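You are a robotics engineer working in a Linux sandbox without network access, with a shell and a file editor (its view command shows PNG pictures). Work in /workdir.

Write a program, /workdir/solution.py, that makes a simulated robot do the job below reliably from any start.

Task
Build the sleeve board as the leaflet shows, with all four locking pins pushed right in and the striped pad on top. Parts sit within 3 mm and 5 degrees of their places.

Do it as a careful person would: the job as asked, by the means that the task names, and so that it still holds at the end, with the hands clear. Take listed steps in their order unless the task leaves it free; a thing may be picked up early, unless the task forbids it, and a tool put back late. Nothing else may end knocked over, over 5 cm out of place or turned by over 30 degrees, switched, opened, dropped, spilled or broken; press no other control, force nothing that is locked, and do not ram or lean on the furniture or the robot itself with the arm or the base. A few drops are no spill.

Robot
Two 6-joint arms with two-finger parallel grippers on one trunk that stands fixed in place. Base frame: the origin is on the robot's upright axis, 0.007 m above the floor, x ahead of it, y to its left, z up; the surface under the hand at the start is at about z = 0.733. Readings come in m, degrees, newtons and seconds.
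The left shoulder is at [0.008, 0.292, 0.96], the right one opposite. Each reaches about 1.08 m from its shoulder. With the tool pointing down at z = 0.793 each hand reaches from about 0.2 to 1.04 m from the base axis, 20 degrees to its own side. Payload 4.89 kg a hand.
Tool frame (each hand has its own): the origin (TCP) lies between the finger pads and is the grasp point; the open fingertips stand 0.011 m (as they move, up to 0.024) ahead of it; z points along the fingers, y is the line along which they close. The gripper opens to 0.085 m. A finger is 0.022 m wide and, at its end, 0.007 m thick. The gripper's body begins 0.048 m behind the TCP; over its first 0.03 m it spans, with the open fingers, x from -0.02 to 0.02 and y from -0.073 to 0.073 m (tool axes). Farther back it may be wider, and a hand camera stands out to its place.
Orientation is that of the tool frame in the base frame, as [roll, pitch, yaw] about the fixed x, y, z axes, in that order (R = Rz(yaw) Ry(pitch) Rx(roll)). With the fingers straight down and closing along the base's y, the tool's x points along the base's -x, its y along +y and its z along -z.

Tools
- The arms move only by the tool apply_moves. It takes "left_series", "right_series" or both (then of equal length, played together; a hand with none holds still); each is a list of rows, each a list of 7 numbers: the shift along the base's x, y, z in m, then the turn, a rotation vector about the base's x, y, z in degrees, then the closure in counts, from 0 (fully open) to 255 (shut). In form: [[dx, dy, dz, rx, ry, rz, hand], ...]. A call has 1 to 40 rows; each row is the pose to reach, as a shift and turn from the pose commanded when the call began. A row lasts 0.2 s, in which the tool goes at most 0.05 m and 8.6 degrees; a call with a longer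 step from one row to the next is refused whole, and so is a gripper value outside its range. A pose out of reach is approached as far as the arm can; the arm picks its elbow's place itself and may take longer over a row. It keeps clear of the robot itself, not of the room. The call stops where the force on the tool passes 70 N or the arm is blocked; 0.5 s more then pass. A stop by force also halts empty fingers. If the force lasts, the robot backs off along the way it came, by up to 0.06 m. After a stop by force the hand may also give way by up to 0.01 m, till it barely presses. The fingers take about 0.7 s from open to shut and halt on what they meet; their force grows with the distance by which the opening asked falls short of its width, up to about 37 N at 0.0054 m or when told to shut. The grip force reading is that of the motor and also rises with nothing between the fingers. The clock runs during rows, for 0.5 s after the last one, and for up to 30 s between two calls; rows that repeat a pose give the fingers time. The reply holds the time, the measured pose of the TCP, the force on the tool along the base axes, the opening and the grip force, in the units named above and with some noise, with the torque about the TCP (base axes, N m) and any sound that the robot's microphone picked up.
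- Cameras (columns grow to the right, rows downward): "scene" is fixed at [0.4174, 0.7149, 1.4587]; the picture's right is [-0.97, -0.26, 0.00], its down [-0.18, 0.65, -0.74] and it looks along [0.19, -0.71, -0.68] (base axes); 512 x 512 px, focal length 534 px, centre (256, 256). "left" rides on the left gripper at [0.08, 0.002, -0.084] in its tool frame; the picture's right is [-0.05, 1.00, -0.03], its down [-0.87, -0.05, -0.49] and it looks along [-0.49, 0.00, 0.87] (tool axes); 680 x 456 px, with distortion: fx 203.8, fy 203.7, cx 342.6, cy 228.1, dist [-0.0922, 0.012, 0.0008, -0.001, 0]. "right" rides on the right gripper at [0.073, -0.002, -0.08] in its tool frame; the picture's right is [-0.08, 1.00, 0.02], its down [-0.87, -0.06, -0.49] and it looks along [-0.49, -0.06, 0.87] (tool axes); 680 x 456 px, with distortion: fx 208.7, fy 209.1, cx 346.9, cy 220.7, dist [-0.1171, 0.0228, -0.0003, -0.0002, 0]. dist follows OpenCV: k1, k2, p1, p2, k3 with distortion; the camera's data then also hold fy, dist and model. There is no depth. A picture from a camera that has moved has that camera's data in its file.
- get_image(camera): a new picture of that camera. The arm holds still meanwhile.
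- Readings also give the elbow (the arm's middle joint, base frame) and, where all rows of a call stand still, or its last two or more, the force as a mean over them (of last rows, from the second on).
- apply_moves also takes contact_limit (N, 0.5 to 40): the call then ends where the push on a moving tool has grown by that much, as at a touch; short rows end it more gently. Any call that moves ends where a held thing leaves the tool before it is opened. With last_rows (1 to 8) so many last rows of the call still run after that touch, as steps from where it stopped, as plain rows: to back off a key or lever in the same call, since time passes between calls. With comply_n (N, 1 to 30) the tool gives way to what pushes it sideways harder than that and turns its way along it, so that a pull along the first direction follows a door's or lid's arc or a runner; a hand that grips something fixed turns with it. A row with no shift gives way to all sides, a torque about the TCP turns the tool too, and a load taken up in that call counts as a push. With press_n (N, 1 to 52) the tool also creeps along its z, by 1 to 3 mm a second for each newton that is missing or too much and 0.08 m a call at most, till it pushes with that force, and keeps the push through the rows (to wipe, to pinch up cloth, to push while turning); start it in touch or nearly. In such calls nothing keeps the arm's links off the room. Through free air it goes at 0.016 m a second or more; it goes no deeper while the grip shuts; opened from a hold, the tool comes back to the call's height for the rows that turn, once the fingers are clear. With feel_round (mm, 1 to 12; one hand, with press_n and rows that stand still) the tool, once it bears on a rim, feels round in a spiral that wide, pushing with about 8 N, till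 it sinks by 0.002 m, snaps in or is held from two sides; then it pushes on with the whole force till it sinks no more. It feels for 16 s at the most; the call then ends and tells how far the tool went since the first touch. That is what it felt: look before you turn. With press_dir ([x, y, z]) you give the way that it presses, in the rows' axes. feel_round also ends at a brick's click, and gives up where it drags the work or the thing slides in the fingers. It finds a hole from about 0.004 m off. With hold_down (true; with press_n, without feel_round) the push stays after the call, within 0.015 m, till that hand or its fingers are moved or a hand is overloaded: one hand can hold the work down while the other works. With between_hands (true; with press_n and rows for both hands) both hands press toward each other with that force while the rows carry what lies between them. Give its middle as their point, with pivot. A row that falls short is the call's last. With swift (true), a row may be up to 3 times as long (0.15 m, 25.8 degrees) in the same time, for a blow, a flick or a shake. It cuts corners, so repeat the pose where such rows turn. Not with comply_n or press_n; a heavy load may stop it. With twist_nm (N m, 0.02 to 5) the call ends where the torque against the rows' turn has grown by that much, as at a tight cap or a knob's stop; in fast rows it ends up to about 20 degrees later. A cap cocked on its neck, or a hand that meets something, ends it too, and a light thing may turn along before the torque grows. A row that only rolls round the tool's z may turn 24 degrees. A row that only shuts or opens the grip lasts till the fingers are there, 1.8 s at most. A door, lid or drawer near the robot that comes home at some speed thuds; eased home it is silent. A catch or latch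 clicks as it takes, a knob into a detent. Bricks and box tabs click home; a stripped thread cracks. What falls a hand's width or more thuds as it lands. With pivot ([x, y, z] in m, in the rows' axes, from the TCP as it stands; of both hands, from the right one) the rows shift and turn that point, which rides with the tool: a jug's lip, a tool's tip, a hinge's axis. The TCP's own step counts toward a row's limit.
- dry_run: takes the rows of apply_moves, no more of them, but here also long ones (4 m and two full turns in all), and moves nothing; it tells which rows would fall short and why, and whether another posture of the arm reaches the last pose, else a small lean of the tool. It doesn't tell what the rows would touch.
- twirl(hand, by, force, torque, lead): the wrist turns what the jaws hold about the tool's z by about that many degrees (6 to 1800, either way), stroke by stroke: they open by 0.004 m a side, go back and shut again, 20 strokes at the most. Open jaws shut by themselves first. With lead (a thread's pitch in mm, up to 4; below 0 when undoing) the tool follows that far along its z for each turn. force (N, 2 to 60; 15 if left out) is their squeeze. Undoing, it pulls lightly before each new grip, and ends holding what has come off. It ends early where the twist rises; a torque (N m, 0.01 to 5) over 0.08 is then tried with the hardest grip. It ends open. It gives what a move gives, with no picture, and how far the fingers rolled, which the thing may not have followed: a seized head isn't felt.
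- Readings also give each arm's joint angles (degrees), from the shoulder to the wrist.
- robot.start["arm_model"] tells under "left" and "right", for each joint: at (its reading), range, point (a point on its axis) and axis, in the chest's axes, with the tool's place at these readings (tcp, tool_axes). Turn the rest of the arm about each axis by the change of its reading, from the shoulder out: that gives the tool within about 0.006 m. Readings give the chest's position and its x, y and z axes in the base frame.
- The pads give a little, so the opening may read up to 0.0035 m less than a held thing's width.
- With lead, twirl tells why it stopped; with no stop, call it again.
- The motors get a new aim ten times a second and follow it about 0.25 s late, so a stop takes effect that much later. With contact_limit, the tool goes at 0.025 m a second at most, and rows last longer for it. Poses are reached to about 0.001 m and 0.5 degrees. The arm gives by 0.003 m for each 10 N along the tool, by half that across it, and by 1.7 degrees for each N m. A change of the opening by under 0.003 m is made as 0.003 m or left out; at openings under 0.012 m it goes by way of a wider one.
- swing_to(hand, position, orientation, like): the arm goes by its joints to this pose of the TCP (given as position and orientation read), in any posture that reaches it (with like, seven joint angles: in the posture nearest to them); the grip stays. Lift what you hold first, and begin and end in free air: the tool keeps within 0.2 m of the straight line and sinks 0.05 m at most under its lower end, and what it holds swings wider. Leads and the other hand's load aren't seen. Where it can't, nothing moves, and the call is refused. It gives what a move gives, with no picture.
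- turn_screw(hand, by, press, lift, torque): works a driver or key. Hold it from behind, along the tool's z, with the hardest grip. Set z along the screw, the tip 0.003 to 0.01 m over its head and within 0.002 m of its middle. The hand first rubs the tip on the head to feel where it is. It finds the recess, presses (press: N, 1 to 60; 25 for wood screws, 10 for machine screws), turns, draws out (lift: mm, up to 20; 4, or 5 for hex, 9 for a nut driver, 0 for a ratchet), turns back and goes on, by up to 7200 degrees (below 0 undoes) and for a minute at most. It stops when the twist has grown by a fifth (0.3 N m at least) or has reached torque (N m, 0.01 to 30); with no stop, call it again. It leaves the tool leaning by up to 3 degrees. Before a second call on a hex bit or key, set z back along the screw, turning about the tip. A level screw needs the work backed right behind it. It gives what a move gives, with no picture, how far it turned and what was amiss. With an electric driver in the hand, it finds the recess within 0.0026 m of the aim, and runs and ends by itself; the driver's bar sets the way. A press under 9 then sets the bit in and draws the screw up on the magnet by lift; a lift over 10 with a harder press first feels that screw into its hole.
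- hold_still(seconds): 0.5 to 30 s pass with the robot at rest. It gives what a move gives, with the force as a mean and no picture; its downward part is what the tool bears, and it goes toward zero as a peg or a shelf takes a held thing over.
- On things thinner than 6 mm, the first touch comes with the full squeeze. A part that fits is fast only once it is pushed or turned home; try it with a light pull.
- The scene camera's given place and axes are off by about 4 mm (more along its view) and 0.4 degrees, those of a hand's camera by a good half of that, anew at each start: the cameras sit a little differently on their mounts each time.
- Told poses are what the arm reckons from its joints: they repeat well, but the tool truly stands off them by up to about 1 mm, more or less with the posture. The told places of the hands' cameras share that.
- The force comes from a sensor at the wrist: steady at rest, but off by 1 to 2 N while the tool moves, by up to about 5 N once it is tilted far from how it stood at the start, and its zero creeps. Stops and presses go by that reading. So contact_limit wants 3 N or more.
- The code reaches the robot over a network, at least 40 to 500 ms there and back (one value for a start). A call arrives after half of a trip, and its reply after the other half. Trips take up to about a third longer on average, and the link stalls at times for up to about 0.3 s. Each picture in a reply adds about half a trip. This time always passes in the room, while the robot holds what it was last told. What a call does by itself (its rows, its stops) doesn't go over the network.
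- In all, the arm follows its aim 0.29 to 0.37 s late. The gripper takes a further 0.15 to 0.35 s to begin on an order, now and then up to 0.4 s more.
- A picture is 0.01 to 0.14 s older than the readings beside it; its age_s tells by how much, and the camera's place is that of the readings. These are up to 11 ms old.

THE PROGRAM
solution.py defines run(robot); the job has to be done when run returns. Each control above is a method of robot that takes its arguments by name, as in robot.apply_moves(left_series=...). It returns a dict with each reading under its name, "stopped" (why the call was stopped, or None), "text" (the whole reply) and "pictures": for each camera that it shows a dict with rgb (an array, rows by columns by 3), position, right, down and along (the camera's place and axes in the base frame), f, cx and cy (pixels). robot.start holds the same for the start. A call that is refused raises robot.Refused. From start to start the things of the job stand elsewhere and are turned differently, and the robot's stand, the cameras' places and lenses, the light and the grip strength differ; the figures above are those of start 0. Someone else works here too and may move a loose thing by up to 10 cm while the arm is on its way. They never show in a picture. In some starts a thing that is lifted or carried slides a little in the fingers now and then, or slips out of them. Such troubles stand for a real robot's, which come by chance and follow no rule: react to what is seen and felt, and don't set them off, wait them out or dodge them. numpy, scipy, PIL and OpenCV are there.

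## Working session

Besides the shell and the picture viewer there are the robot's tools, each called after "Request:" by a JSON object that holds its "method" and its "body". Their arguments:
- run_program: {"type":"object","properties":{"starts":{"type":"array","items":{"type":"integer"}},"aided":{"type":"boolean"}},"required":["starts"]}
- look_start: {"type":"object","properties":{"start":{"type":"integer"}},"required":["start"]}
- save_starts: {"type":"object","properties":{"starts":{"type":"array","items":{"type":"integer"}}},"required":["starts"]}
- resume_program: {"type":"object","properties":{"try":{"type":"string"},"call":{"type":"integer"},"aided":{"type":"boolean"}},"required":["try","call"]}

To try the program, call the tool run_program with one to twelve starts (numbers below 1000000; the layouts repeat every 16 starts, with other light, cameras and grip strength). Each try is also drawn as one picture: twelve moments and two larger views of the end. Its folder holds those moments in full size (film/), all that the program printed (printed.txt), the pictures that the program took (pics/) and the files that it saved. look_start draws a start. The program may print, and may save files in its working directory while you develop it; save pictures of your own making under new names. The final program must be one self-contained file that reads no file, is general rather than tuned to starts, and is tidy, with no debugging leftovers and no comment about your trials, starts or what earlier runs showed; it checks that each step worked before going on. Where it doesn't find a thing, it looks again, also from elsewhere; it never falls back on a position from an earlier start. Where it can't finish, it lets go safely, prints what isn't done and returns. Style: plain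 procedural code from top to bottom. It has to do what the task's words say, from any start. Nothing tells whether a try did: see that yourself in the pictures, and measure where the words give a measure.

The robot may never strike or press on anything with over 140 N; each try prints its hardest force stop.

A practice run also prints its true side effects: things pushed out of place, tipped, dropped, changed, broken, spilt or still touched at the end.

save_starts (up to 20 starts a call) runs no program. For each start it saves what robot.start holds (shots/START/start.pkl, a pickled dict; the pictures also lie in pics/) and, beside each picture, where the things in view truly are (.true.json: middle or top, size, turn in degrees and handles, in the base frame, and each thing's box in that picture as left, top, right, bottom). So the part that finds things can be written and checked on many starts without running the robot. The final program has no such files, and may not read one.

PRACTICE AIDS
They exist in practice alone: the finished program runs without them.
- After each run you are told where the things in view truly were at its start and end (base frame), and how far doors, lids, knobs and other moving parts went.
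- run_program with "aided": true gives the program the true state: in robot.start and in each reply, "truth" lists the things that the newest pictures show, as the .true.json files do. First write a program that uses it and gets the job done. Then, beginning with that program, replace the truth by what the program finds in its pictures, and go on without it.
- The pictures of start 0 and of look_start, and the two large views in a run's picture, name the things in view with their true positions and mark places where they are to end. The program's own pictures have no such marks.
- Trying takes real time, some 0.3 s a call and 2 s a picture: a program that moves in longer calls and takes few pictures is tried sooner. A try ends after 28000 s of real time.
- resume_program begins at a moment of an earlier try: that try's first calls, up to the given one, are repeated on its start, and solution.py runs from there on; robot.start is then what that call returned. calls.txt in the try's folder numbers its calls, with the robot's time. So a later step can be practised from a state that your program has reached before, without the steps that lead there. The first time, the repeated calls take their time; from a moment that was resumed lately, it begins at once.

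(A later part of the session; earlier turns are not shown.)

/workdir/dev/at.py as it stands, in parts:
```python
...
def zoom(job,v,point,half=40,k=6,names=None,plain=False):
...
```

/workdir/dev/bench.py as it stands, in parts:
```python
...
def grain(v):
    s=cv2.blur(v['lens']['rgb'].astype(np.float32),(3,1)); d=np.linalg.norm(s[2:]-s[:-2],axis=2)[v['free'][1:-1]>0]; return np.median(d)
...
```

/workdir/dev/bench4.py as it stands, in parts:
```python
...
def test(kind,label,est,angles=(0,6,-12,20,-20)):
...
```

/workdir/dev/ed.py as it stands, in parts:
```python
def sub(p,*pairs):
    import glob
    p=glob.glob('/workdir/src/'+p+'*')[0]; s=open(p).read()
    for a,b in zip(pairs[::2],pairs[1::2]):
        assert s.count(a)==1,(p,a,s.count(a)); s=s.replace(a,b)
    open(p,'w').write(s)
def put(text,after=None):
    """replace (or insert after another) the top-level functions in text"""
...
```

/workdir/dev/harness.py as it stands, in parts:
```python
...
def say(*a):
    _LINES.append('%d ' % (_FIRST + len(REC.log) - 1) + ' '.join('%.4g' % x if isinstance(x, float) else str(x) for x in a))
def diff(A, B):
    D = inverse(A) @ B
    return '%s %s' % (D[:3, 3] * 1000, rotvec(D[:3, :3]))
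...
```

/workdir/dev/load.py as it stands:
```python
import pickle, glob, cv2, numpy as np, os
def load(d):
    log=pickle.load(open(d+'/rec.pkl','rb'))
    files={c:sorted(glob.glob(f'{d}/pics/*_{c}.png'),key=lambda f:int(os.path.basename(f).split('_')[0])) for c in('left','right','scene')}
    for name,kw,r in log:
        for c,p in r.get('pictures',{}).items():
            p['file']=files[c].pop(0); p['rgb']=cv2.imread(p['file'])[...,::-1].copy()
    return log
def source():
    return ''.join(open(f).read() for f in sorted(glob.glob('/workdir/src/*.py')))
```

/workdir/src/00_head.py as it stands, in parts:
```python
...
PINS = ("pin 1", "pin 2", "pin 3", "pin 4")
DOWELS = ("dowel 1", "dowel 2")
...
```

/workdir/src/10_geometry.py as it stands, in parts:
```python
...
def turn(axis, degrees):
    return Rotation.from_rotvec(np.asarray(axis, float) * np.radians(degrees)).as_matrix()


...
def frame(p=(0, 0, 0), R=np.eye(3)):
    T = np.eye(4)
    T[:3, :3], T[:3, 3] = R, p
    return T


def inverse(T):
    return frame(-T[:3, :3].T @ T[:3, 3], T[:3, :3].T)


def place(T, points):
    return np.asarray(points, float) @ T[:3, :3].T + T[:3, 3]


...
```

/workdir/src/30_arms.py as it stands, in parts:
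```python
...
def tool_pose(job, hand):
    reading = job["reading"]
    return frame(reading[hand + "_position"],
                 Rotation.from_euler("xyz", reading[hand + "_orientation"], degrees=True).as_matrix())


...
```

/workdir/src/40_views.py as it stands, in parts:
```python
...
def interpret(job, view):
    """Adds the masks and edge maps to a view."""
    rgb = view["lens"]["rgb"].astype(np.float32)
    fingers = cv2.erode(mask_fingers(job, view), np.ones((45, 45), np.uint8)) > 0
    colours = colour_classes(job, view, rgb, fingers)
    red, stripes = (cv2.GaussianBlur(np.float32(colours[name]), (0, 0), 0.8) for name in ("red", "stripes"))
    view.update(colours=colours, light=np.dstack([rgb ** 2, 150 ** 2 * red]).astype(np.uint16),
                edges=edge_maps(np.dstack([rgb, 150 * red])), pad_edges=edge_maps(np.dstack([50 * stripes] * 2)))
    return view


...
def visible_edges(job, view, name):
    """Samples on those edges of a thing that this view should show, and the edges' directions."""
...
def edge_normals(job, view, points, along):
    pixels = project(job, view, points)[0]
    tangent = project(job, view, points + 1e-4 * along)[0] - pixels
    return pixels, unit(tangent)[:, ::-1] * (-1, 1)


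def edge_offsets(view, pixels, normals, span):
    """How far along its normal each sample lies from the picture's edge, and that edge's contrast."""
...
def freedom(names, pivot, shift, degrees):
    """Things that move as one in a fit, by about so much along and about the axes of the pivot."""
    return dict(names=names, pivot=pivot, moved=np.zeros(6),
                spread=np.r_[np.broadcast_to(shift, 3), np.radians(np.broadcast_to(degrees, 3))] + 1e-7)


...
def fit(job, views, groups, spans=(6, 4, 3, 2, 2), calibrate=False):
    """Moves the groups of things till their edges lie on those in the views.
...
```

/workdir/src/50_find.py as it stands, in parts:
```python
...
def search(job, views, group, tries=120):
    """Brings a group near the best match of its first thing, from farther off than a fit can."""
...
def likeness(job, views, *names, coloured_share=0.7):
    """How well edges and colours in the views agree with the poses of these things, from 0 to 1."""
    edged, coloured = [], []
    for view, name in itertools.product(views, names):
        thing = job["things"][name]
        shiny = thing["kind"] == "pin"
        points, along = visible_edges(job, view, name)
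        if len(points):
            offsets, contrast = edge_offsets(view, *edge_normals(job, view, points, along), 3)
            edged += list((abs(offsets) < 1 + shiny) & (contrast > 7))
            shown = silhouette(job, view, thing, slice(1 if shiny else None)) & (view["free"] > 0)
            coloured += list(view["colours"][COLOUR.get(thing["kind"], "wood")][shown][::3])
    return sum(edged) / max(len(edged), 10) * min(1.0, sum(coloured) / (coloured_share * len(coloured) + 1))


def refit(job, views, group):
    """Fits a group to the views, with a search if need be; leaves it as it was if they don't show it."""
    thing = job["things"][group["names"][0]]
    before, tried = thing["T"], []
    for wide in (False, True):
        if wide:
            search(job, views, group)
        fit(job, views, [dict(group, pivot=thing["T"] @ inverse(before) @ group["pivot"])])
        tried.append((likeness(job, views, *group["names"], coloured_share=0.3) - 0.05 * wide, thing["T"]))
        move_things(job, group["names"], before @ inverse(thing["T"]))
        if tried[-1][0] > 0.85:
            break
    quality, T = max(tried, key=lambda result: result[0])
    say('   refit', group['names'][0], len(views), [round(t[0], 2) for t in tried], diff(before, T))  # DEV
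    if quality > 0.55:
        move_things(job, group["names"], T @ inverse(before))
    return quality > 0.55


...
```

```bash
cd /workdir/dev; cat bench.py; echo ------; cat bench3.py; echo ------; cat bench4.py; echo ------; cat bench5.py; ls -la /tmp/*.pkl; cat harness.py; cat make.py; cat ed.py
```

```text
from at import *
t1.say=lambda *a:None
def cases(r):
    L,S=getlog(r); job=snap(r,9999)
    for keep,calls,g,T,ok in S['cases']:
        if not calls: continue
        job.update(copy.deepcopy(keep)); ld=job['load']; job['load']={}; vs=[view_at(r,job,c) for c in calls]; job['load']=ld; yield job,vs,g,T,calls
def grain(v):
    s=cv2.blur(v['lens']['rgb'].astype(np.float32),(3,1)); d=np.linalg.norm(s[2:]-s[:-2],axis=2)[v['free'][1:-1]>0]; return np.median(d)
def raw(job,vs,n):
    o=[]
    for v in vs:
        p,a=visible_edges(job,v,n)
        if len(p): o.append((*edge_offsets(v,*edge_normals(job,v,p,a),3),grain(v)))
    return o
def err(job,vs,n):
    th=job['things'][n]; c=SHAPES[th['kind']]['corners']; m=place(th['T'],(c.min(0)+c.max(0))/2*job['scale'])
    return min([np.linalg.norm(m-t['centre']) for v in vs for t in v['truth'] if KIND.get(t['name'])==th['kind']],default=0)
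if __name__=='__main__':
  out=[]; rng=np.random.default_rng(0)
  for r in sys.argv[2:]:
    for job,vs,g,T,calls in cases(r):
        n=g['names'][0]
        if n in job['built']: continue
        th=job['things'][n]; th['T']=T; held=bool(job['load'])
        fit(job,vs,[dict(g)])
        if err(job,vs,n)>.004: print('skip',r,calls,n,err(job,vs,n)); continue
        out.append((r,calls,th['kind'],held,1,raw(job,vs,n)))
        for k in range(3):
            P=g['pivot']; D=frame((.006*rng.normal(),0,.004*rng.normal()),turn(Y,rng.choice([-1,1])*rng.uniform(10,25))) if held else frame(turn(Z,rng.random()*360)@X*rng.uniform(.01,.05),turn(Z,5*rng.normal()))
            th['T']=P@D@inverse(P)@T; fit(job,vs,[dict(g,pivot=P@D)]); d=apart(T,th['T'])
            if d[0]>.004 or d[1]>6: out.append((r,calls,th['kind'],held,0,raw(job,vs,n)))
  pickle.dump(out,open(sys.argv[1],'wb'))
------
"""dump held-part cases with small crops of state"""
from bench import *
kind=sys.argv[1]; out=[]
for r in sys.argv[2:]:
    L,S=getlog(r); S['cases']=[c for c in S['cases'] if c[0]['load'] and c[2]['names'][0].startswith(kind)]
    for job,vs,g,T,calls in cases(r):
        n=g['names'][0]
        if err(job,vs,n)<.0022 and len(vs)==2:
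            for v in vs: v.pop('pad_edges')
            out.append(zlib.compress(pickle.dumps((r,calls,{k:x for k,x in job.items() if k not in('reading','bare','top','clutter','workplace')},vs,g)),1))
pickle.dump(out,open(f'/tmp/held_{kind}.pkl','wb')); print(kind,len(out))
------
from bench import *
import t1 as M,time
def test(kind,label,est,angles=(0,6,-12,20,-20)):
    rng=np.random.default_rng(1); E=[]; t0=time.time()
    for blob in pickle.load(open(f'/tmp/held_{kind}.pkl','rb')):
        r,calls,job,vs,g=pickle.loads(zlib.decompress(blob)); n=g['names'][0]; th=job['things'][n]; T=th['T']; P=g['pivot']; row=[]
        for v in vs: v['grain']=grain(v)
        for a in angles:
            th['T']=P@frame((a!=0)*rng.normal(size=3)*(.003,0,.002),turn(Y,a))@inverse(P)@T; ok=est(job,vs,n,P)
            tip=(0,0,.08*job['scale']) if kind=='pin' else (0,0,-.013*np.sign(T[2,2])); e=place(inverse(T)@th['T'],tip)-tip
            row.append((np.hypot(*e[:2])*1e3,abs(e[2])*1e3,angle_between(T[:3,2],th['T'][:3,2]),ok))
        E.append(row)
    E=np.array(E); bad=(E[...,0]>3)|(E[...,2]>6)
    print(label,'still p50/p90/max side,axial,deg',*[np.percentile(E[:,0,k],(50,90,100)).round(1) for k in range(3)],'| moved p90',np.percentile(E[:,1:,:3],90,(0,1)).round(1),'bad',bad.sum(0),'bad&ok',(bad&(E[...,3]>0)).sum(),'good&rej',(~bad&(E[...,3]==0)).sum(),'%ds'%(time.time()-t0),flush=True)
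def A(job,vs,n,P): return refit(job,vs,freedom([n],P,(0.004,0.0003,0.004),(0.4,6,0.4)))
if __name__=='__main__': test(sys.argv[1],'A',A)
------
from bench4 import *
def graded(job,vs,n,tol,sat):
    o=[]
    for v in vs:
        p,a=visible_edges(job,v,n)
        if len(p): f,c=edge_offsets(v,*edge_normals(job,v,p,a),3); o+=list(np.exp(-.5*(f/tol)**2)*np.clip((c-1.5*v['grain'])/sat,0,1))
    return sum(o)/max(len(o),10)
def mk(tries=200,deg=12,tol=1.2,sat=15,pen=.03,starts=(),es=0):
    def est(job,vs,n,P):
        th=job['things'][n]; T0=th['T']; res=[]
        for k in (None,0,*starts):
            th['T']=T0 if not k else P@frame(R=turn(Y,k))@inverse(P)@T0; g=freedom([n],P,(0.004,0.0003,0.004),(0.4,deg,0.4))
            if k is not None: search(job,vs,g,tries)
            fit(job,vs,[dict(g,pivot=th['T']@inverse(T0)@P)],(4,3,2,2) if k is not None else (6,4,3,2,2))
            q=edge_scores(job,vs,th['kind'],[th['T']],.7)[0]/20 if es else graded(job,vs,n,tol,sat)
            res.append((q-pen*(k is not None),likeness(job,vs,n,coloured_share=0),th['T']))
        q,l,th['T']=max(res,key=lambda r:r[0]); return l>.55
    return est
if __name__=='__main__':
  k=sys.argv[1]
  test(k,'B',mk())
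  test(k,'C',mk(120,8,starts=(-16,16)))
  test(k,'D',mk(120,8,starts=(-16,16),es=1))
  if k=='pin':
    for rad in (.003,.0026):
      SHAPES['pin']=make_shape([lathed([(0,.0079),(.02,.0079)]),lathed([(PIN_HEAD,rad),(0.073,rad),(PIN_LENGTH, 0.001)])])
      test(k,'E%g'%rad,mk(120,8,starts=(-16,16)))
-rw-r--r-- 1 agent agent   1011705 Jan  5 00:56 /tmp/b1.pkl
-rw-r--r-- 1 agent agent   1049827 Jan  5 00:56 /tmp/b2.pkl
-rw-r--r-- 1 agent agent  58061604 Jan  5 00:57 /tmp/held_dowel.pkl
-rw-r--r-- 1 agent agent 127888023 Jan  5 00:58 /tmp/held_pin.pkl
-rw-r--r-- 1 agent agent 193206693 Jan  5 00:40 /tmp/tints.pkl
-rw-r--r-- 1 agent agent  80039291 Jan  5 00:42 /tmp/tints2.pkl


# ---- dev harness (not part of the final program)
import pickle as _pickle, time as _time, zlib as _zlib, base64 as _b64
np.set_printoptions(precision=1, suppress=True, linewidth=200)
class _Rec:
    def __init__(s, robot):
        s._r = robot; s.start = robot.start; s.Refused = robot.Refused; s.log = [('start', {}, s._strip(robot.start))]; s.truth = robot.start.get('truth')
    def _strip(s, r):
        r = dict(r); r['pictures'] = {k: {a: b for a, b in v.items() if a != 'rgb'} for k, v in r.get('pictures', {}).items()}; return r
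    def __getattr__(s, name):
        def call(**kw):
            try:
                r = getattr(s._r, name)(**kw)
            except s._r.Refused as e:
                s.log.append((name, kw, {'refused': str(e)})); print('REFUSED', name, e); raise
            s.log.append((name, kw, s._strip(r))); s.truth = r.get('truth', s.truth)
            return r
        return call
_SNAPS = {}; _LINES = []
def say(*a):
    _LINES.append('%d ' % (_FIRST + len(REC.log) - 1) + ' '.join('%.4g' % x if isinstance(x, float) else str(x) for x in a))
def diff(A, B):
    D = inverse(A) @ B
    return '%s %s' % (D[:3, 3] * 1000, rotvec(D[:3, :3]))
def _snap(job, tag):
    _SNAPS[_FIRST + len(REC.log) - 1] = (tag, _zlib.compress(_pickle.dumps({k: v for k, v in job.items() if k not in ('robot', 'reading')})))
def _trace(fname, snap=False):
    inner = globals().get(fname)
    if not inner: return
    def outer(job, *a, **k):
        short = [x for x in a if isinstance(x, (str, int))]
        if snap: _snap(job, (fname, *short)); say('>>', fname, *short)
        r = inner(job, *a, **k)
        say('  ', fname, *short, '->', r if isinstance(r, (bool, np.bool_, str, float, type(None))) else type(r).__name__)
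        return r
    globals()[fname] = outer
exec(_TRACES)
_run = run
def run(robot):
    global REC
    REC = rec = _Rec(robot); t0 = _time.time(); c0 = _time.process_time()
    try:
        if _STATE:
            job = _pickle.loads(_zlib.decompress(_b64.b64decode(_STATE))); job.update(robot=rec, reading=rec.start)
            globals().get('resume', build)(job)
        else:
            _run(rec)
    finally:
        _pickle.dump(rec.log, open('rec.pkl', 'wb')); _pickle.dump(dict(first=_FIRST, snaps=_SNAPS, cases=_CASES), open('snaps.pkl', 'wb'))
        open('trace.txt', 'w').write('\n'.join(_LINES) + '\n')
        print('real %.0f s, cpu %.0f s' % (_time.time() - t0, _time.process_time() - c0))
_KIND = {'base': 'base board', 'arm': 'arm board', 'pad': 'striped pad', 'post': 'straight post', 'knee': 'knee post', 'pin': 'locking pin', 'dowel': 'dowel', 'holder': 'post holder', 'rest': 'pin rest'}
def _check(job, *names):
    out = []
    for n in names:
        th = job['things'][n]; c = SHAPES[th['kind']]['corners']; mid = (c.min(0) + c.max(0)) / 2 - Z * .0015 * (n == 'base'); m = place(th['T'], mid * job['scale'])
        ts = [t for t in REC.truth or () if t['name'] == _KIND[th['kind']]]
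        if ts:
            t = min(ts, key=lambda t: np.linalg.norm(m - t['centre'])); e = (m - t['centre']) * 1000
            if abs(e).max() > 1.6: out += [n, e, t['yaw'], t['tilt']]
    if out: say('   ERR', *out)
"""make.py [final] | [extra.py ...] [run call]  -> solution.py"""
import sys,glob,pickle,base64
a=sys.argv[1:]
src=''.join(open(f).read() for f in sorted(glob.glob('/workdir/src/*.py')))
if a==['final']: open('/workdir/solution.py','w').write(''.join(l for l in src.splitlines(True) if not l.rstrip().endswith('# DEV')).rstrip()+'\n'); sys.exit()
while a and a[0].endswith('.py'): src+=open('/workdir/dev/'+a.pop(0)).read()
first,state=0,''
if a:
    d=sorted(glob.glob('/workdir/runs/'+a[0]+'*'))[-1]; first=int(a[1]); tag,blob=pickle.load(open(d+'/snaps.pkl','rb'))['snaps'][first]; state=base64.b64encode(blob).decode(); print(d,tag)
src+=f'\n_FIRST={first}\n_STATE={state!r}\n_TRACES={open("/workdir/dev/traces.py").read()!r}\n'+open('/workdir/dev/harness.py').read()
compile(src,'s','exec'); open('/workdir/solution.py','w').write(src)
def sub(p,*pairs):
    import glob
    p=glob.glob('/workdir/src/'+p+'*')[0]; s=open(p).read()
    for a,b in zip(pairs[::2],pairs[1::2]):
        assert s.count(a)==1,(p,a,s.count(a)); s=s.replace(a,b)
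    open(p,'w').write(s)
def put(text,after=None):
    """replace (or insert after another) the top-level functions in text"""
    import glob,re
    for f in re.split(r'\n\n\n(?=def |@)',text.strip()):
        name=re.search(r'^def (\w+)',f,re.M)[1]
        for target,keep in ((name,False),(after,True)):
            hit=[(p,m) for p in sorted(glob.glob('/workdir/src/*.py')) for m in [re.search(r'^(@.*\n)?def %s\(.*\n(?:(?:[ ].*)?\n)*'%target,open(p).read(),re.M)] if m]
            if hit: break
        else: raise Exception('no place for '+name)
        p,m=hit[0]; s=open(p).read(); open(p,'w').write(s[:m.end() if keep else m.start()]+f+'\n\n\n'+s[m.end():]); after=name
def drop(*names):
    import glob,re
    for p in glob.glob('/workdir/src/*.py'):
        s=open(p).read()
        for n in names: s=re.sub(r'^(@.*\n)?def %s\(.*\n(?:(?:[ ].*)?\n)*'%n,'',s,flags=re.M)
        open(p,'w').write(s)
```

```bash
cd /workdir; ls runs | tail -30; dev/tr 024_start2006 | cut -c1-170 | sed -n 1,140p; df -h . | tail -1
```

```text
018_start8
019_start1
019_start10
019_start11
019_start12
019_start13
019_start2
019_start3
019_start4
019_start5
019_start6
019_start7
019_start9
020_start1
020_start3
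020_start6
020_start9
021_start11
021_start13
021_start14
021_start15
022_start11
023_start1
023_start11
023_start4
023_start5
024_start1003
024_start2006
024_start26
024_start28
41 0.7329 0.9318 {'left': ([-1.1, -0.9, 0.7, -1. , -0.5, 2.2]), 'right': ([ 0.2, 1.2, -0.1, 3.1, 1.5, 4.5])} missing set()
41 >> mount post
41 plan left [-0. 0. -1.]
43 refit post 1 [(0.81), (0.76)] [-0.3 0.1 -0. ] [-0. 0. -0.1]
46 width 0.02982 0.0296 [0.1 0.4 0.1]
51 refit post 2 [(0.82), (0.77)] [-0.1 -0.5 -1.2] [-0.3 -0.5 0.1]
51 refit base 2 [(0.99)] [-0.2 0.4 0. ] [-0. 0. -0.]
52 at [ 0.3 0.6 22.1] F [-0.2 0.7 -0.9] ['contact_limit'] 
53 at [ 0.7 0.7 -0.7] F [-0.2 0.8 0.2] ['contact_limit'] CONTACT
55 mount post -> None
55 >> secure post
57 refit base 2 [(0.89)] [-0.2 -0.2 0. ] [ 0. 0. -0.]
57 out post [77.3 0.4 66.7 0.4]
57 secure post -> None
57 >> mount knee
57 move knee left [ 0. -0.9 0.5] [934.9 324.9 793.2]
59 refit knee 1 [(0.9)] [ 0.3 -0. -0.1] [-0. 0.5 0. ]
62 width 0.03727 0.0372 [0.9 0. 1. ]
67 refit knee 2 [(0.89)] [-0.4 -0.1 1.2] [-0.3 -0.3 0.3]
71 mount knee -> None
71 >> mount knee
71 plan left [0. 0. 1.]
74 refit knee 1 [(0.81), (0.76)] [ 0.2 -0.5 -0.1] [-0. 0. -0.]
77 width 0.02982 0.0296 [0.9 0.2 0.8]
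82 refit knee 2 [(0.81), (0.77)] [-0.1 -0.2 -0.4] [ 0. -0. -0.]
82 refit base 2 [(0.95)] [ 0.2 -0. -0. ] [-0. -0. -0.]
83 at [ 0.6 -0.3 22.5] F [-0.3 0.5 -0.6] ['contact_limit'] 
84 at [0.7 0.5 0. ] F [0.7 0.3 1.2] ['contact_limit'] CONTACT
86 mount knee -> None
86 >> secure knee
88 refit base 2 [(0.87)] [-0.1 0. 0. ] [-0. -0. -0.]
88 out knee [76.8 -0.2 66.6 -0.2]
88 secure knee -> None
88 >> mount pin 1
88 plan right [1. 0. 0.3]
90 refit pin 1 1 [(0.81), (0.71)] [-0. 0.7 0.3] [ 1. 0. -0.]
93 width 0.01491 0.0148 [ 0.6 0.1 -0.1]
98 refit pin 1 2 [(0.91)] [-0. 0.1 -2.2] [-0. -0.4 -0. ]
98 refit base 2 [(0.8), (0.76)] [ 0.6 1.2 -0. ] [0. 0. 0.1]
102 bear left [-4.9 -1.7 51.3] -0.9823 45
102 at [ 0.1 -60.7 1. ] F [-0. -0. -0.3] ['press_n', 'press_dir', 'hold_down'] 
103 at [-0.1 0.1 0.6] F [-2.4 1.6 -1.9] ['contact_limit'] CONTACT
107 mount pin 1 -> None
107 >> secure pin 1
109 refit base 2 [(0.9)] [-0.6 -0.1 0. ] [-0. -0. -0.2]
109 out pin 1 [96.7 -0.7 86.7 -0.7]
109 secure pin 1 -> None
109 >> mount pin 2
109 plan right [1. 0. 0.3]
111 refit pin 2 1 [(0.89)] [-0. 0.9 -0.1] [ 1.9 0. -0. ]
114 width 0.01491 0.0148 [ 0.6 0.6 -0.9]
119 refit pin 2 2 [(0.9)] [ 0.6 0. -0.5] [ 0.1 -0. 0. ]
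119 refit base 2 [(0.91)] [ 0.7 0.5 -0. ] [-0. -0. -0.1]
123 bear left [-5.9 -3.1 51.2] -0.7823 45
123 at [ 0.1 -61.2 0.5] F [-1. 0.6 -0.5] ['press_n', 'press_dir', 'hold_down'] 
124 at [-0.1 1. 0.4] F [-2.2 0.4 -1.2] ['contact_limit'] CONTACT
129 mount pin 2 -> None
129 >> secure pin 2
131 refit base 2 [(0.95)] [-0.4 0.9 0. ] [0. 0. 0.2]
131 out pin 2 [74.4 -0.1 64.4 -0.1]
131 secure pin 2 -> None
131 >> mount arm
131 plan left [ 0. 0. -1.]
133 refit arm 1 [(1.0)] [-0.2 0.3 0. ] [0. 0. 0.]
136 width 0.04877 0.0492 [0.5 0.1 0.3]
142 refit arm 2 [(0.94)] [-0.1 0. -0. ] [ 0.3 -0.2 -0. ]
142 refit base 2 [(0.93)] [ 0.2 -0.5 0. ] [-0. -0. -0.1]
143 at [ 0.1 -0.6 22.6] F [-0.4 1.1 -1. ] ['contact_limit'] 
144 at [-0.3 0.3 0.4] F [-0.8 0.2 1. ] ['contact_limit'] CONTACT
146 mount arm -> None
146 >> secure arm
148 refit arm 2 [(0.95)] [ 0.3 0.4 -0. ] [0. 0. 0.1]
148 out arm [94.7 0.3 84.6 0.3]
148 secure arm -> None
148 >> mount pin 3
148 plan right [ 1. -0. 0.3]
150 refit pin 3 1 [(1.0)] [-0. 0.7 0.3] [0.8 0. 0. ]
153 width 0.01491 0.0144 [0.7 0.4 0.1]
159 refit pin 3 2 [(0.51), (0.5)] [-0.2 0. -0. ] [ 0. 0.8 -0. ]
159 refit pin 3 2 [(0.49), (0.45)] [-0.2 0.1 -0. ] [ 0. 0.8 -0.8]
159 SETBACK pin 3 doesn't lie in the fingers as it should
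163 >> mount pin 3
170 ERR pin 3 [ 0. 0.8 -10.5] -91 76
170 plan left [1. 0. 0.2]
170 ERR pin 3 [ 0. 0.8 -10.5] -91 76
172 refit pin 3 1 [(1.0)] [-0.2 0.3 1.8] [ 1. -0. 0.1]
175 width 0.01491 0.0144 [0.5 1. 0.4]
180 refit pin 3 2 [(0.81), (0.87)] [-0.5 0.4 -5.4] [ -0.2 -16.7 0.6]
180 refit arm 2 [(0.93)] [-0. -0.2 0. ] [0. 0. 0.2]
180 ERR pin 3 [-4. 0.2 0.5] -90 70
180 SETBACK pin 3 has slid too far in the fingers
184 >> mount pin 3
191 ERR pin 3 [ -0.3 -0.3 -10.5] -92 76
191 plan left [1. 0. 0.2]
191 ERR pin 3 [ -0.3 -0.3 -10.5] -92 76
193 refit pin 3 1 [(0.99)] [-0.2 0.1 1.6] [0.4 0. 0. ]
196 width 0.01491 0.0144 [ 0.8 -0.2 0.7]
201 refit pin 3 2 [(0.76), (0.8)] [-0. 0.3 -4.1] [ -0. -17.9 0.7]
201 refit arm 2 [(0.93)] [-0. 0. 0.] [ 0. -0. 0.]
201 ERR pin 3 [-2.9 0.5 0.7] -91 71
201 SETBACK pin 3 has slid too far in the fingers
205 >> mount pin 3
212 ERR pin 3 [ 0.5 0.3 -9.5] -92 77
212 plan left [1. 0. 0.2]
212 ERR pin 3 [ 0.5 0.3 -9.5] -92 77
214 refit pin 3 1 [(1.0)] [-0.1 0.3 1.3] [ 1.5 -0. 0.1]
217 width 0.01491 0.0144 [0.8 0.4 0.7]
222 refit pin 3 2 [(0.8), (0.75)] [-0.1 -0.1 -0.5] [ 0.3 -2.5 -0. ]
222 refit arm 2 [(0.93)] [-0.1 -0.1 0. ] [ 0. -0. 0.]
222 ERR pin 3 [ 1.9 -0.7 -9. ] -91 71
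226 bear right [-7.4 0.3 51.3] -1.382 45
226 at [ 0.1 -60.7 0.8] F [-0.9 0.9 0. ] ['press_n', 'press_dir', 'hold_down'] 
227 at [ 0.4 -31.9 0.2] F [-0.6 -4. -0.2] ['contact_limit'] CONTACT
228 at [ 0.6 -30. -1.2] F [ 0. -5.6 -2.5] ['contact_limit'] CONTACT
229 at [ 0.4 -28.6 -2.2] F [-0.5 -7.2 -2.9] ['contact_limit'] CONTACT
237 brace right [ 0. -0.7 -0.3] [-69.6 -17.4 -69.6 -12. 4.2 12.5]
237 at [ 0.2 -25.3 0. ] F [-0.3 0.8 -0.1] [] 
238 at [1.3 7.5 4.9] F [ 1.2 -28.5 15.3] ['contact_limit'] 
242 at [1.1 3. 5.2] F [-0.1 -7. -0.3] [] 
245 mount pin 3 -> None
245 >> secure pin 3
247 refit arm 2 [(0.89)] [-0.4 -0.8 0. ] [ 0. -0. 0.]
247 out pin 3 [ 0. 0.5 1. 46.3]
247 ERR pin 3 [14.5 -0.6 97.8] -95 89
253 refit arm 2 [(0.94)] [ 0.2 0.2 -0. ] [-0. -0. -0.]
253 refit arm 2 [(0.91)] [ 0. -0. 0.] [ 0. -0. -0.]
253 out pin 3 [ 0. -0.8 -10. 53. ]
253 ERR pin 3 [14.7 -0.9 97.8] -95 89
322 SETBACK pin 3 is nowhere to be seen
322 >> mount pin 3
322 mount pin 3 -> None
322 >> secure pin 3
324 refit arm 2 [(0.92)] [ 0.2 -0.2 -0. ] [ 0. -0. -0.]
324 out pin 3 [ 0. -0. -10. 24.5]
324 ERR pin 3 [14.5 -1.1 97.8] -95 89
329 refit arm 2 [(0.93)] [-0.3 0.1 0. ] [ 0. -0. -0.]
329 refit arm 2 [(0.92)] [-0. 0. 0.] [ 0. -0. 0.]
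329 out pin 3 [ 0. 0.2 -9. 32.5]
329 ERR pin 3 [14.7 -0.6 97.8] -95 89
398 SETBACK pin 3 is nowhere to be seen
/dev/vda        252G  3.4G   78G   5% /
```

```bash
cd /workdir; cat dev/traces.py; cat dev/at.py; for r in runs/01[89]* runs/02*; do python3 - $r <<'E'
import sys,re,os
r=sys.argv[1]
if os.path.exists(r+'/trace.txt'):
  held=None
  for l in open(r+'/trace.txt'):
    l=l.replace('np.float64','')
    m=re.search(r'>> mount (.*)',l)
    if m: cur=m[1].strip()
    if '>> secure' in l: held=None
    if 'width' in l: held=cur
    m=re.search(r'refit (.*?) (\d) (\[.*?\]) \[(.*?)\] \[(.*?)\]',l)
    if m and held and m[1]==held and m[2]=='2':
        a=[float(x) for x in m[4].split()]; b=[float(x) for x in m[5].split()]
        if max(map(abs,a))>2 or max(map(abs,b))>3: print(r[5:],l.split()[0],m[1],m[3],a,b)
E
done
```

```text
for _f in ('mount','secure'): _trace(_f, True)
_CASES = []
_take_view, _refit = take_view, refit
def take_view(job, hand):
    view = _take_view(job, hand); view['call'] = _FIRST + len(REC.log) - 1; return view
def refit(job, views, group, *a, **k):
    keep = copy.deepcopy({k: job[k] for k in ('things', 'load', 'built')}); g = copy.deepcopy(group)
    r = _refit(job, views, group, *a, **k)
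    _CASES.append((keep, [v.get('call') for v in views], g, job['things'][group['names'][0]]['T'], r)); return r
from t1 import *
import t1, zlib
t1.say=say=lambda *a: print(*a)
t1._snap=lambda *a: None
def diff(A,B):
    D=inverse(A)@B; return '%s %s'%(D[:3,3]*1000,rotvec(D[:3,:3]))
t1.diff=diff
_c={}
def rundir(r): return sorted(glob.glob('/workdir/runs/'+r+('' if 'start' in r else '*')))[-1]
def getlog(r):
    d=rundir(r)
    if d not in _c: _c.clear(); _c[d]=(load(d),pickle.load(open(d+'/snaps.pkl','rb')))
    return _c[d]
def snap(r,call):
    L,S=getlog(r); k=max(c for c in S['snaps'] if c<=call); job=pickle.loads(zlib.decompress(S['snaps'][k][1]))
    job['reading']=[x[2] for x in L[:k-S['first']+1] if 'left_position' in x[2]][-1]
    job.setdefault('chance',np.random.default_rng(0)); job.setdefault('setbacks',0)
    if 'tints' not in job:
        j0=pickle.loads(zlib.decompress(S['snaps'][min(S['snaps'])][1])); j0['tints']=job['tints']={}
        for c in piccalls(r)[:24]: view_at(r,j0,c)
    return job
def view_at(r,job,call):
    L,S=getlog(r); i=call-S['first']; job['reading']=[x[2] for x in L[:i+1] if 'left_position' in x[2]][-1]
    for h,(n,ih) in job['load'].items(): job['things'][n]['T']=tool_pose(job,h)@ih
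    (c,p),=L[i][2]['pictures'].items(); v=make_view(job,c,p); v['truth']=L[i][2].get('truth'); return v
def piccalls(r,a=0,b=9999):
    L,S=getlog(r); return [i+S['first'] for i,x in enumerate(L) if x[0]=='get_image' and a<=i+S['first']<=b]
def zoom(job,v,point,half=40,k=6,names=None,plain=False):
    px=project(job,v,np.array(point))[0]; u0,v0=np.rint(px).astype(int)-half
    M=np.float32([[k,0,-k*u0+(k-1)/2],[0,k,-k*v0+(k-1)/2]]); im=cv2.warpAffine(v['lens']['rgb'][...,::-1].copy(),M,(2*half*k,)*2,flags=cv2.INTER_CUBIC)
    im=np.clip(255*(im/255.)**.75,0,255).astype(np.uint8)
    for n in () if plain else names or job['things']:
        p,a=visible_edges(job,v,n)
        if len(p):
            px,nr=edge_normals(job,v,p,a); o,c=edge_offsets(v,px,nr,3)
            for q,b,cc in zip(px,o,c): cv2.circle(im,tuple(np.rint(M@np.r_[q,1]).astype(int)),1 if k>2 else 0,(0,255,0) if abs(b)<1 and cc>7 else (255,0,255),-1)
    return im[::-1,::-1].copy()
def parts(job,v,n):
    th=job['things'][n]; p,a=visible_edges(job,v,n); o,c=edge_offsets(v,*edge_normals(job,v,p,a),3) if len(p) else (np.zeros(0),)*2; sh=silhouette(job,v,th,slice(1 if th['kind']=='pin' else None))&(v['free']>0)
    return len(p),round(float(np.mean((abs(o)<1)&(c>7))),2),int(sh.sum()),round(float(v['colours'][COLOUR.get(th['kind'],'wood')][sh].mean()),2)
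018_start0 162 pin 4 [(0.76), (0.87)] [-3.5, 0.4, -0.2] [0.4, 2.7, 0.8]
018_start0 237 pad [(0.87)] [3.2, 0.1, -2.2] [-1.0, 0.2, -0.2]
018_start8 78 pin 1 [(0.66), (0.49)] [-0.9, 0.1, 2.6] [-0.1, 0.6, -0.0]
019_start10 91 pin 1 [(0.68), (0.62)] [1.4, 0.1, 2.9] [-0.1, -0.3, 0.0]
019_start12 79 pin 1 [(0.78), (0.8)] [-3.9, 0.1, -1.3] [-0.2, 6.0, 0.7]
019_start12 126 pin 2 [(0.85)] [-0.1, 0.0, 2.3] [0.2, 0.3, 0.0]
019_start2 254 pad [(0.37), (0.37)] [-6.9, 0.6, -0.9] [0.9, -2.9, 0.4]
020_start1 67 knee [(0.92)] [-0.3, -1.2, -2.1] [0.1, 0.4, 0.1]
020_start1 120 pin 2 [(0.44), (0.36)] [-1.6, 1.9, -1.2] [3.3, 2.2, 1.9]
020_start1 141 pin 2 [(0.38), (0.41)] [-0.9, 0.4, -8.5] [1.0, -0.1, 0.5]
020_start1 162 pin 2 [(0.43), (0.44)] [-3.9, -0.1, -4.4] [0.6, 3.4, 0.2]
020_start1 204 pin 2 [(0.39), (0.42)] [-3.5, -0.2, -4.6] [0.5, 1.5, -0.1]
020_start1 204 pin 2 [(0.38), (0.38)] [-3.6, -2.0, -10.7] [3.9, 4.6, -2.1]
020_start1 225 pin 2 [(0.42), (0.45)] [-2.7, -0.2, -4.6] [0.2, 0.6, -0.3]
020_start3 122 pin 2 [(0.92)] [2.3, 0.3, 1.8] [-0.1, -0.8, 0.1]
020_start3 188 pin 4 [(0.49), (0.57)] [-0.7, 0.4, -1.1] [0.0, 2.6, 3.1]
020_start6 96 pin 1 [(0.76), (0.93)] [-3.3, -0.1, -3.2] [0.2, 0.8, 0.9]
020_start9 104 pin 2 [(0.76), (0.94)] [0.1, -0.1, 0.3] [0.5, -4.1, 0.5]
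020_start9 193 dowel 1 [(0.71), (0.49)] [0.5, 0.9, -0.3] [3.1, -1.8, -0.0]
021_start11 82 pin 1 [(0.76), (0.81)] [-5.1, -0.2, -3.4] [0.3, 2.2, 0.7]
021_start11 269 dowel 1 [(0.76), (0.61)] [0.5, -0.9, -2.4] [3.2, 1.9, 0.0]
021_start13 67 knee [(0.42), (0.82)] [-0.5, 0.1, -3.6] [0.2, 3.5, 0.2]
021_start13 83 pin 1 [(0.71), (0.66)] [1.0, -0.1, 2.1] [-0.2, -0.5, -0.0]
021_start13 148 pin 3 [(0.78), (0.78)] [-2.5, -0.0, -0.3] [-0.0, 2.1, 0.0]
021_start15 147 pin 3 [(0.97)] [-2.2, 0.0, -0.2] [0.1, 1.8, 0.0]
023_start1 98 pin 1 [(0.7), (0.77)] [0.9, -0.4, -6.4] [0.9, -1.7, 0.3]
023_start1 132 pin 2 [(0.73), (0.79)] [-3.6, -0.0, -5.7] [0.3, 1.3, -0.7]
023_start11 66 knee [(0.41), (0.8)] [-1.5, 0.3, -3.9] [0.3, 5.1, -0.0]
023_start11 88 pin 1 [(0.76), (0.87)] [-2.1, -0.1, -1.4] [0.0, 1.3, -0.5]
023_start11 255 dowel 1 [(0.66), (0.43)] [1.4, -0.9, -2.7] [1.5, 2.6, 0.0]
023_start4 137 pin 2 [(0.78), (0.92)] [-2.1, -0.2, -2.0] [0.0, 0.1, -0.6]
023_start4 277 pad [(0.91)] [2.3, -0.3, -0.4] [-2.2, 0.1, -0.0]
024_start1003 60 post [(0.51), (0.67)] [-0.6, 0.2, -13.1] [-0.1, -0.1, 0.4]
024_start1003 82 knee [(0.41), (0.62)] [-1.6, 0.8, -4.2] [0.9, 5.3, 0.5]
024_start1003 149 arm [(0.51), (0.92)] [-6.1, -0.5, -4.2] [-0.0, 1.3, 0.0]
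024_start1003 166 pin 3 [(0.76), (0.81)] [-5.2, 0.6, -3.5] [-0.4, 2.4, 0.2]
024_start2006 98 pin 1 [(0.91)] [-0.0, 0.1, -2.2] [-0.0, -0.4, -0.0]
024_start2006 180 pin 3 [(0.81), (0.87)] [-0.5, 0.4, -5.4] [-0.2, -16.7, 0.6]
024_start2006 201 pin 3 [(0.76), (0.8)] [-0.0, 0.3, -4.1] [-0.0, -17.9, 0.7]
024_start28 120 pin 1 [(0.78), (0.83)] [-4.6, 0.2, -2.2] [-0.2, 1.6, 1.1]
```

```bash
cd /workdir/dev; cat > drops.py <<'E'
import pickle,glob,sys,numpy as np
np.set_printoptions(precision=3,suppress=True)
for d in sorted(glob.glob('/workdir/runs/'+sys.argv[1]+'*')):
    try: L=pickle.load(open(d+'/rec.pkl','rb'))
    except Exception: continue
    for i,(n,k,r) in enumerate(L):
        if 'left the tool' in (r.get('stopped') or ''):
            h=[x for x in k if x.endswith('series')][0][:-7]; rows=np.array(k[h+'_series']); p0=np.array([x[2] for x in L[:i] if 'clock' in x[2]][-1][h+'_position']); p1=np.array(r[h+'_position'])
            j=np.linalg.norm(rows[:,:3]-(p1-p0),axis=1).argmin()
            g=max(a for a in range(i) if L[a][2].get(h+'_grasp_force',0)<15)
            print(d[14:],i,h,'w',L[i-1][2].get(h+'_width'),'row',j,'of',len(rows),'from',p0,'moved',p1-p0,'since grip %.1f s'%(r['clock']-L[g+1][2]['clock']))
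E
python3 drops.py 0
```

```text
017_start0 69 right w 0.056 row 10 of 16 from [ 0.864 -0.099  0.786] moved [-0.122  0.022  0.139] since grip 5.0 s
019_start12 233 right w 0.0123 row 13 of 17 from [ 0.825 -0.425  0.814] moved [-0.184  0.2    0.124] since grip 5.9 s
021_start13 216 right w 0.0129 row 4 of 18 from [ 0.799 -0.3    0.814] moved [-0.001  0.001  0.127] since grip 3.3 s
```

```bash
cd /workdir/dev; cat > /tmp/e.py <<'E'
from ed import *
sub('40','''    view.update(colours=colours, light=''','''    smooth = cv2.blur(rgb, (3, 1))
    view["grain"] = np.median(np.linalg.norm(smooth[2:] - smooth[:-2], axis=2)[view["free"][1:-1] > 0])
    view.update(colours=colours, light=''')
sub('50','min(1.0, sum(coloured) / (coloured_share * len(coloured) + 1))','min(1.0, (sum(coloured) + 1) / (coloured_share * len(coloured) + 1))',
'''def refit(job, views, group):''','''def sharpness(job, views, name):
    """How strong and how near the views' edges are along those of a thing, from 0 to 1."""
    marks = []
    for view in views:
        points, along = visible_edges(job, view, name)
        if len(points):
            offsets, contrast = edge_offsets(view, *edge_normals(job, view, points, along), 3)
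            marks += list(np.exp(-offsets ** 2 / 3) * np.clip((contrast - 1.5 * view["grain"]) / 15, 0, 1))
    return sum(marks) / max(len(marks), 10)


def refit(job, views, group):''')
put('''
def refit_held(job, views, hand):
    """Fits the part in a hand, where it may have slid or swivelled; tells whether the views show it."""
    name, tool = job["load"][hand][0], tool_pose(job, hand)
    thing, pads = job["things"][name], tool @ frame((0, 0, 0.012))
    expected, tried = thing["T"], []
    sliding, twisting = ((0.004, 0.0003, 0.004), (0.4, 7, 0.4)), ((0.01, 0.001, 0.005), (4, 15, 7))
    starts = [(0, 0, sliding), (0.03, 0, sliding), (0.1, 0, twisting)]
    for doubt, swivel, play_room in starts + [(0.04, -16, sliding), (0.04, 16, sliding)] * (name in PINS):
        thing["T"] = pads @ frame(R=turn(Y, swivel)) @ inverse(pads) @ expected
        if doubt:
            search(job, views, freedom([name], pads, *play_room))
        fit(job, views, [freedom([name], thing["T"] @ inverse(expected) @ pads, *play_room)],
            (4, 3, 2, 2) if doubt else (6, 4, 3, 2, 2))
        if likeness(job, views, name, coloured_share=0) > 0.55:
            tried.append((sharpness(job, views, name) - doubt * (1 + 2 * (name in DOWELS)), thing["T"]))
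    thing["T"] = max(tried, key=lambda result: result[0], default=(0, expected))[1]
    say('   held', name, len(views), np.array([t[0] for t in tried]) * 100, diff(expected, thing["T"]))  # DEV
    return bool(tried)
''',after='refit')
E
python3 /tmp/e.py; cat > bench6.py <<'E'
from bench4 import *
def H(job,vs,n,P):
    h=list(job['load'])[0]; T=P@frame((0,0,-.012)); job['reading']={h+'_position':T[:3,3],h+'_orientation':Rotation.from_matrix(T[:3,:3]).as_euler('xyz',degrees=True)}
    return refit_held(job,vs,h)
for k in sys.argv[1:]:
  for ang in ((0,6,-12,20,-20),(0,.1,3,-3,6)):
    test(k,'A',A,ang); test(k,'H',H,ang)
E
export OPENBLAS_NUM_THREADS=1; head -12 t1.py; python3 bench6.py pin > /tmp/o1 & python3 bench6.py dowel >/tmp/o2; wait; cat /tmp/o1 /tmp/o2
```

```text
import sys; sys.path.insert(0,'/workdir/dev')
from load import *; from mont import mont
exec(source())
np.set_printoptions(precision=2,suppress=True,linewidth=200)
KIND={'base board':'base','arm board':'arm','striped pad':'pad','straight post':'post','knee post':'knee','locking pin':'pin','dowel':'dowel','post holder':'holder','pin rest':'rest'}
def truth_things(tr,s):
    out={}
    for t in tr:
        k=KIND.get(t['name'])
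        if not k: continue
        T=frame(t['centre'],turn(Z,t['yaw']))
        if k in('base','arm','pad','holder','rest'): T[2,3]-=t['size'][2]/2
A still p50/p90/max side,axial,deg [0.7 1.3 2.8] [0.6 2.4 7.3] [0.6 1.8 3.5] | moved p90 [7.  5.7 7. ] bad [ 0 11  4  6  5] bad&ok 17 good&rej 2 25s
A still p50/p90/max side,axial,deg [0.6 1.1 1.3] [0.4 1.3 2.6] [1.6 2.9 3.4] | moved p90 [10.4  3.7 20. ] bad [ 0  1  3  8 11] bad&ok 7 good&rej 0 9sTraceback (most recent call last):
  File "/tmp/e.py", line 1, in <module>
    from ed import *
ModuleNotFoundError: No module named 'ed'
Traceback (most recent call last):
  File "/workdir/dev/bench6.py", line 7, in <module>
    test(k,'A',A,ang); test(k,'H',H,ang)
                       ~~~~^^^^^^^^^^^^^
  File "/workdir/dev/bench4.py", line 9, in test
    th['T']=P@frame((a!=0)*rng.normal(size=3)*(.003,0,.002),turn(Y,a))@inverse(P)@T; ok=est(job,vs,n,P)
                                                                                        ~~~^^^^^^^^^^^^
  File "/workdir/dev/bench6.py", line 4, in H
    return refit_held(job,vs,h)
           ^^^^^^^^^^
NameError: name 'refit_held' is not defined
Traceback (most recent call last):
  File "/workdir/dev/bench6.py", line 7, in <module>
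    test(k,'A',A,ang); test(k,'H',H,ang)
                       ~~~~^^^^^^^^^^^^^
  File "/workdir/dev/bench4.py", line 9, in test
    th['T']=P@frame((a!=0)*rng.normal(size=3)*(.003,0,.002),turn(Y,a))@inverse(P)@T; ok=est(job,vs,n,P)
                                                                                        ~~~^^^^^^^^^^^^
  File "/workdir/dev/bench6.py", line 4, in H
    return refit_held(job,vs,h)
           ^^^^^^^^^^
NameError: name 'refit_held' is not defined
```

```bash
cd /workdir/dev; python3 - < /tmp/e.py; export OPENBLAS_NUM_THREADS=1; python3 bench6.py pin > /tmp/o1 & python3 bench6.py dowel >/tmp/o2; wait; cat /tmp/o1 /tmp/o2
```

```text
A still p50/p90/max side,axial,deg [0.7 1.3 2.8] [0.6 2.4 7.3] [0.6 1.8 3.5] | moved p90 [7.  5.7 7. ] bad [ 0 11  4  6  5] bad&ok 17 good&rej 2 21s
H still p50/p90/max side,axial,deg [0.6 1.5 3.3] [0.5 1.3 5.5] [0.5 1.5 2.4] | moved p90 [3.1 5.  3.1] bad [1 7 3 0 2] bad&ok 13 good&rej 0 71s
A still p50/p90/max side,axial,deg [0.7 1.3 2.8] [0.6 2.4 7.3] [0.6 1.8 3.5] | moved p90 [5.6 3.5 5.2] bad [ 0  0  5  4 12] bad&ok 15 good&rej 4 21s
H still p50/p90/max side,axial,deg [0.6 1.5 3.3] [0.5 1.3 5.5] [0.5 1.5 2.4] | moved p90 [3.1 3.8 3. ] bad [1 0 2 4 7] bad&ok 14 good&rej 0 70s
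A still p50/p90/max side,axial,deg [0.6 1.1 1.3] [0.4 1.3 2.6] [1.6 2.9 3.4] | moved p90 [10.4  3.7 20. ] bad [ 0  1  3  8 11] bad&ok 7 good&rej 0 8s
H still p50/p90/max side,axial,deg [0.6 1.1 1.2] [0.4 1.3 2.6] [1.7 3.  3.5] | moved p90 [10.4  4.6 20. ] bad [0 2 4 7 7] bad&ok 11 good&rej 0 13s
A still p50/p90/max side,axial,deg [0.6 1.1 1.3] [0.4 1.3 2.6] [1.6 2.9 3.4] | moved p90 [1.7 3.4 3.8] bad [0 1 1 0 0] bad&ok 1 good&rej 1 7s
H still p50/p90/max side,axial,deg [0.6 1.1 1.2] [0.4 1.3 2.6] [1.7 3.  3.5] | moved p90 [1.9 2.8 4. ] bad [0 1 1 1 0] bad&ok 3 good&rej 1 13s
```

```bash
cd /workdir/dev; cat > bench7.py <<'E'
import sys; sys.argv=sys.argv[:1]
from bench6 import *
rng=np.random.default_rng(1); ims=[]
for blob in pickle.load(open('/tmp/held_pin.pkl','rb')):
    r,calls,job,vs,g=pickle.loads(zlib.decompress(blob)); n=g['names'][0]; th=job['things'][n]; T=th['T']; P=g['pivot']; shown=0
    for v in vs: v['grain']=grain(v)
    for a in (0,.1,3,-3,6):
        th['T']=P@frame((a!=0)*rng.normal(size=3)*(.003,0,.002),turn(Y,a))@inverse(P)@T
        if shown or len(ims)>=12: continue
        H(job,vs,n,P); tip=(0,0,.08*job['scale']); e=place(inverse(T)@th['T'],tip)-tip
        if np.hypot(*e[:2])>.003:
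            shown=1; ims+=[zoom(job,v,place(T,(0,0,.04)),h,k,[n]) for v,h,k in zip(vs,(50,75),(3,2))]; s=sharpness(job,vs,n); th['T']=T; print(r,calls,e*1e3,round(s,2),round(sharpness(job,vs,n),2))
cv2.imwrite('/workdir/v/a.png',np.vstack([np.hstack(ims[i:i+4]) for i in range(0,12,4)]))
E
export OPENBLAS_NUM_THREADS=1; python3 bench7.py
```

```text
024_start2006 [97, 98] [ 3.26  0.4  -2.38] 0.62 0.59
023_start1 [97, 98] [ 0.72 -5.7  -1.35] 0.63 0.43
023_start4 [111, 112] [-4.91 -0.    1.1 ] 0.58 0.52
023_start4 [136, 137] [-3.34 -0.16 -5.5 ] 0.64 0.48
024_start26 [161, 162] [3.25 0.19 0.63] 0.74 0.73
024_start1003 [102, 103] [-3.16 -0.44 -0.44] 0.6 0.46
```

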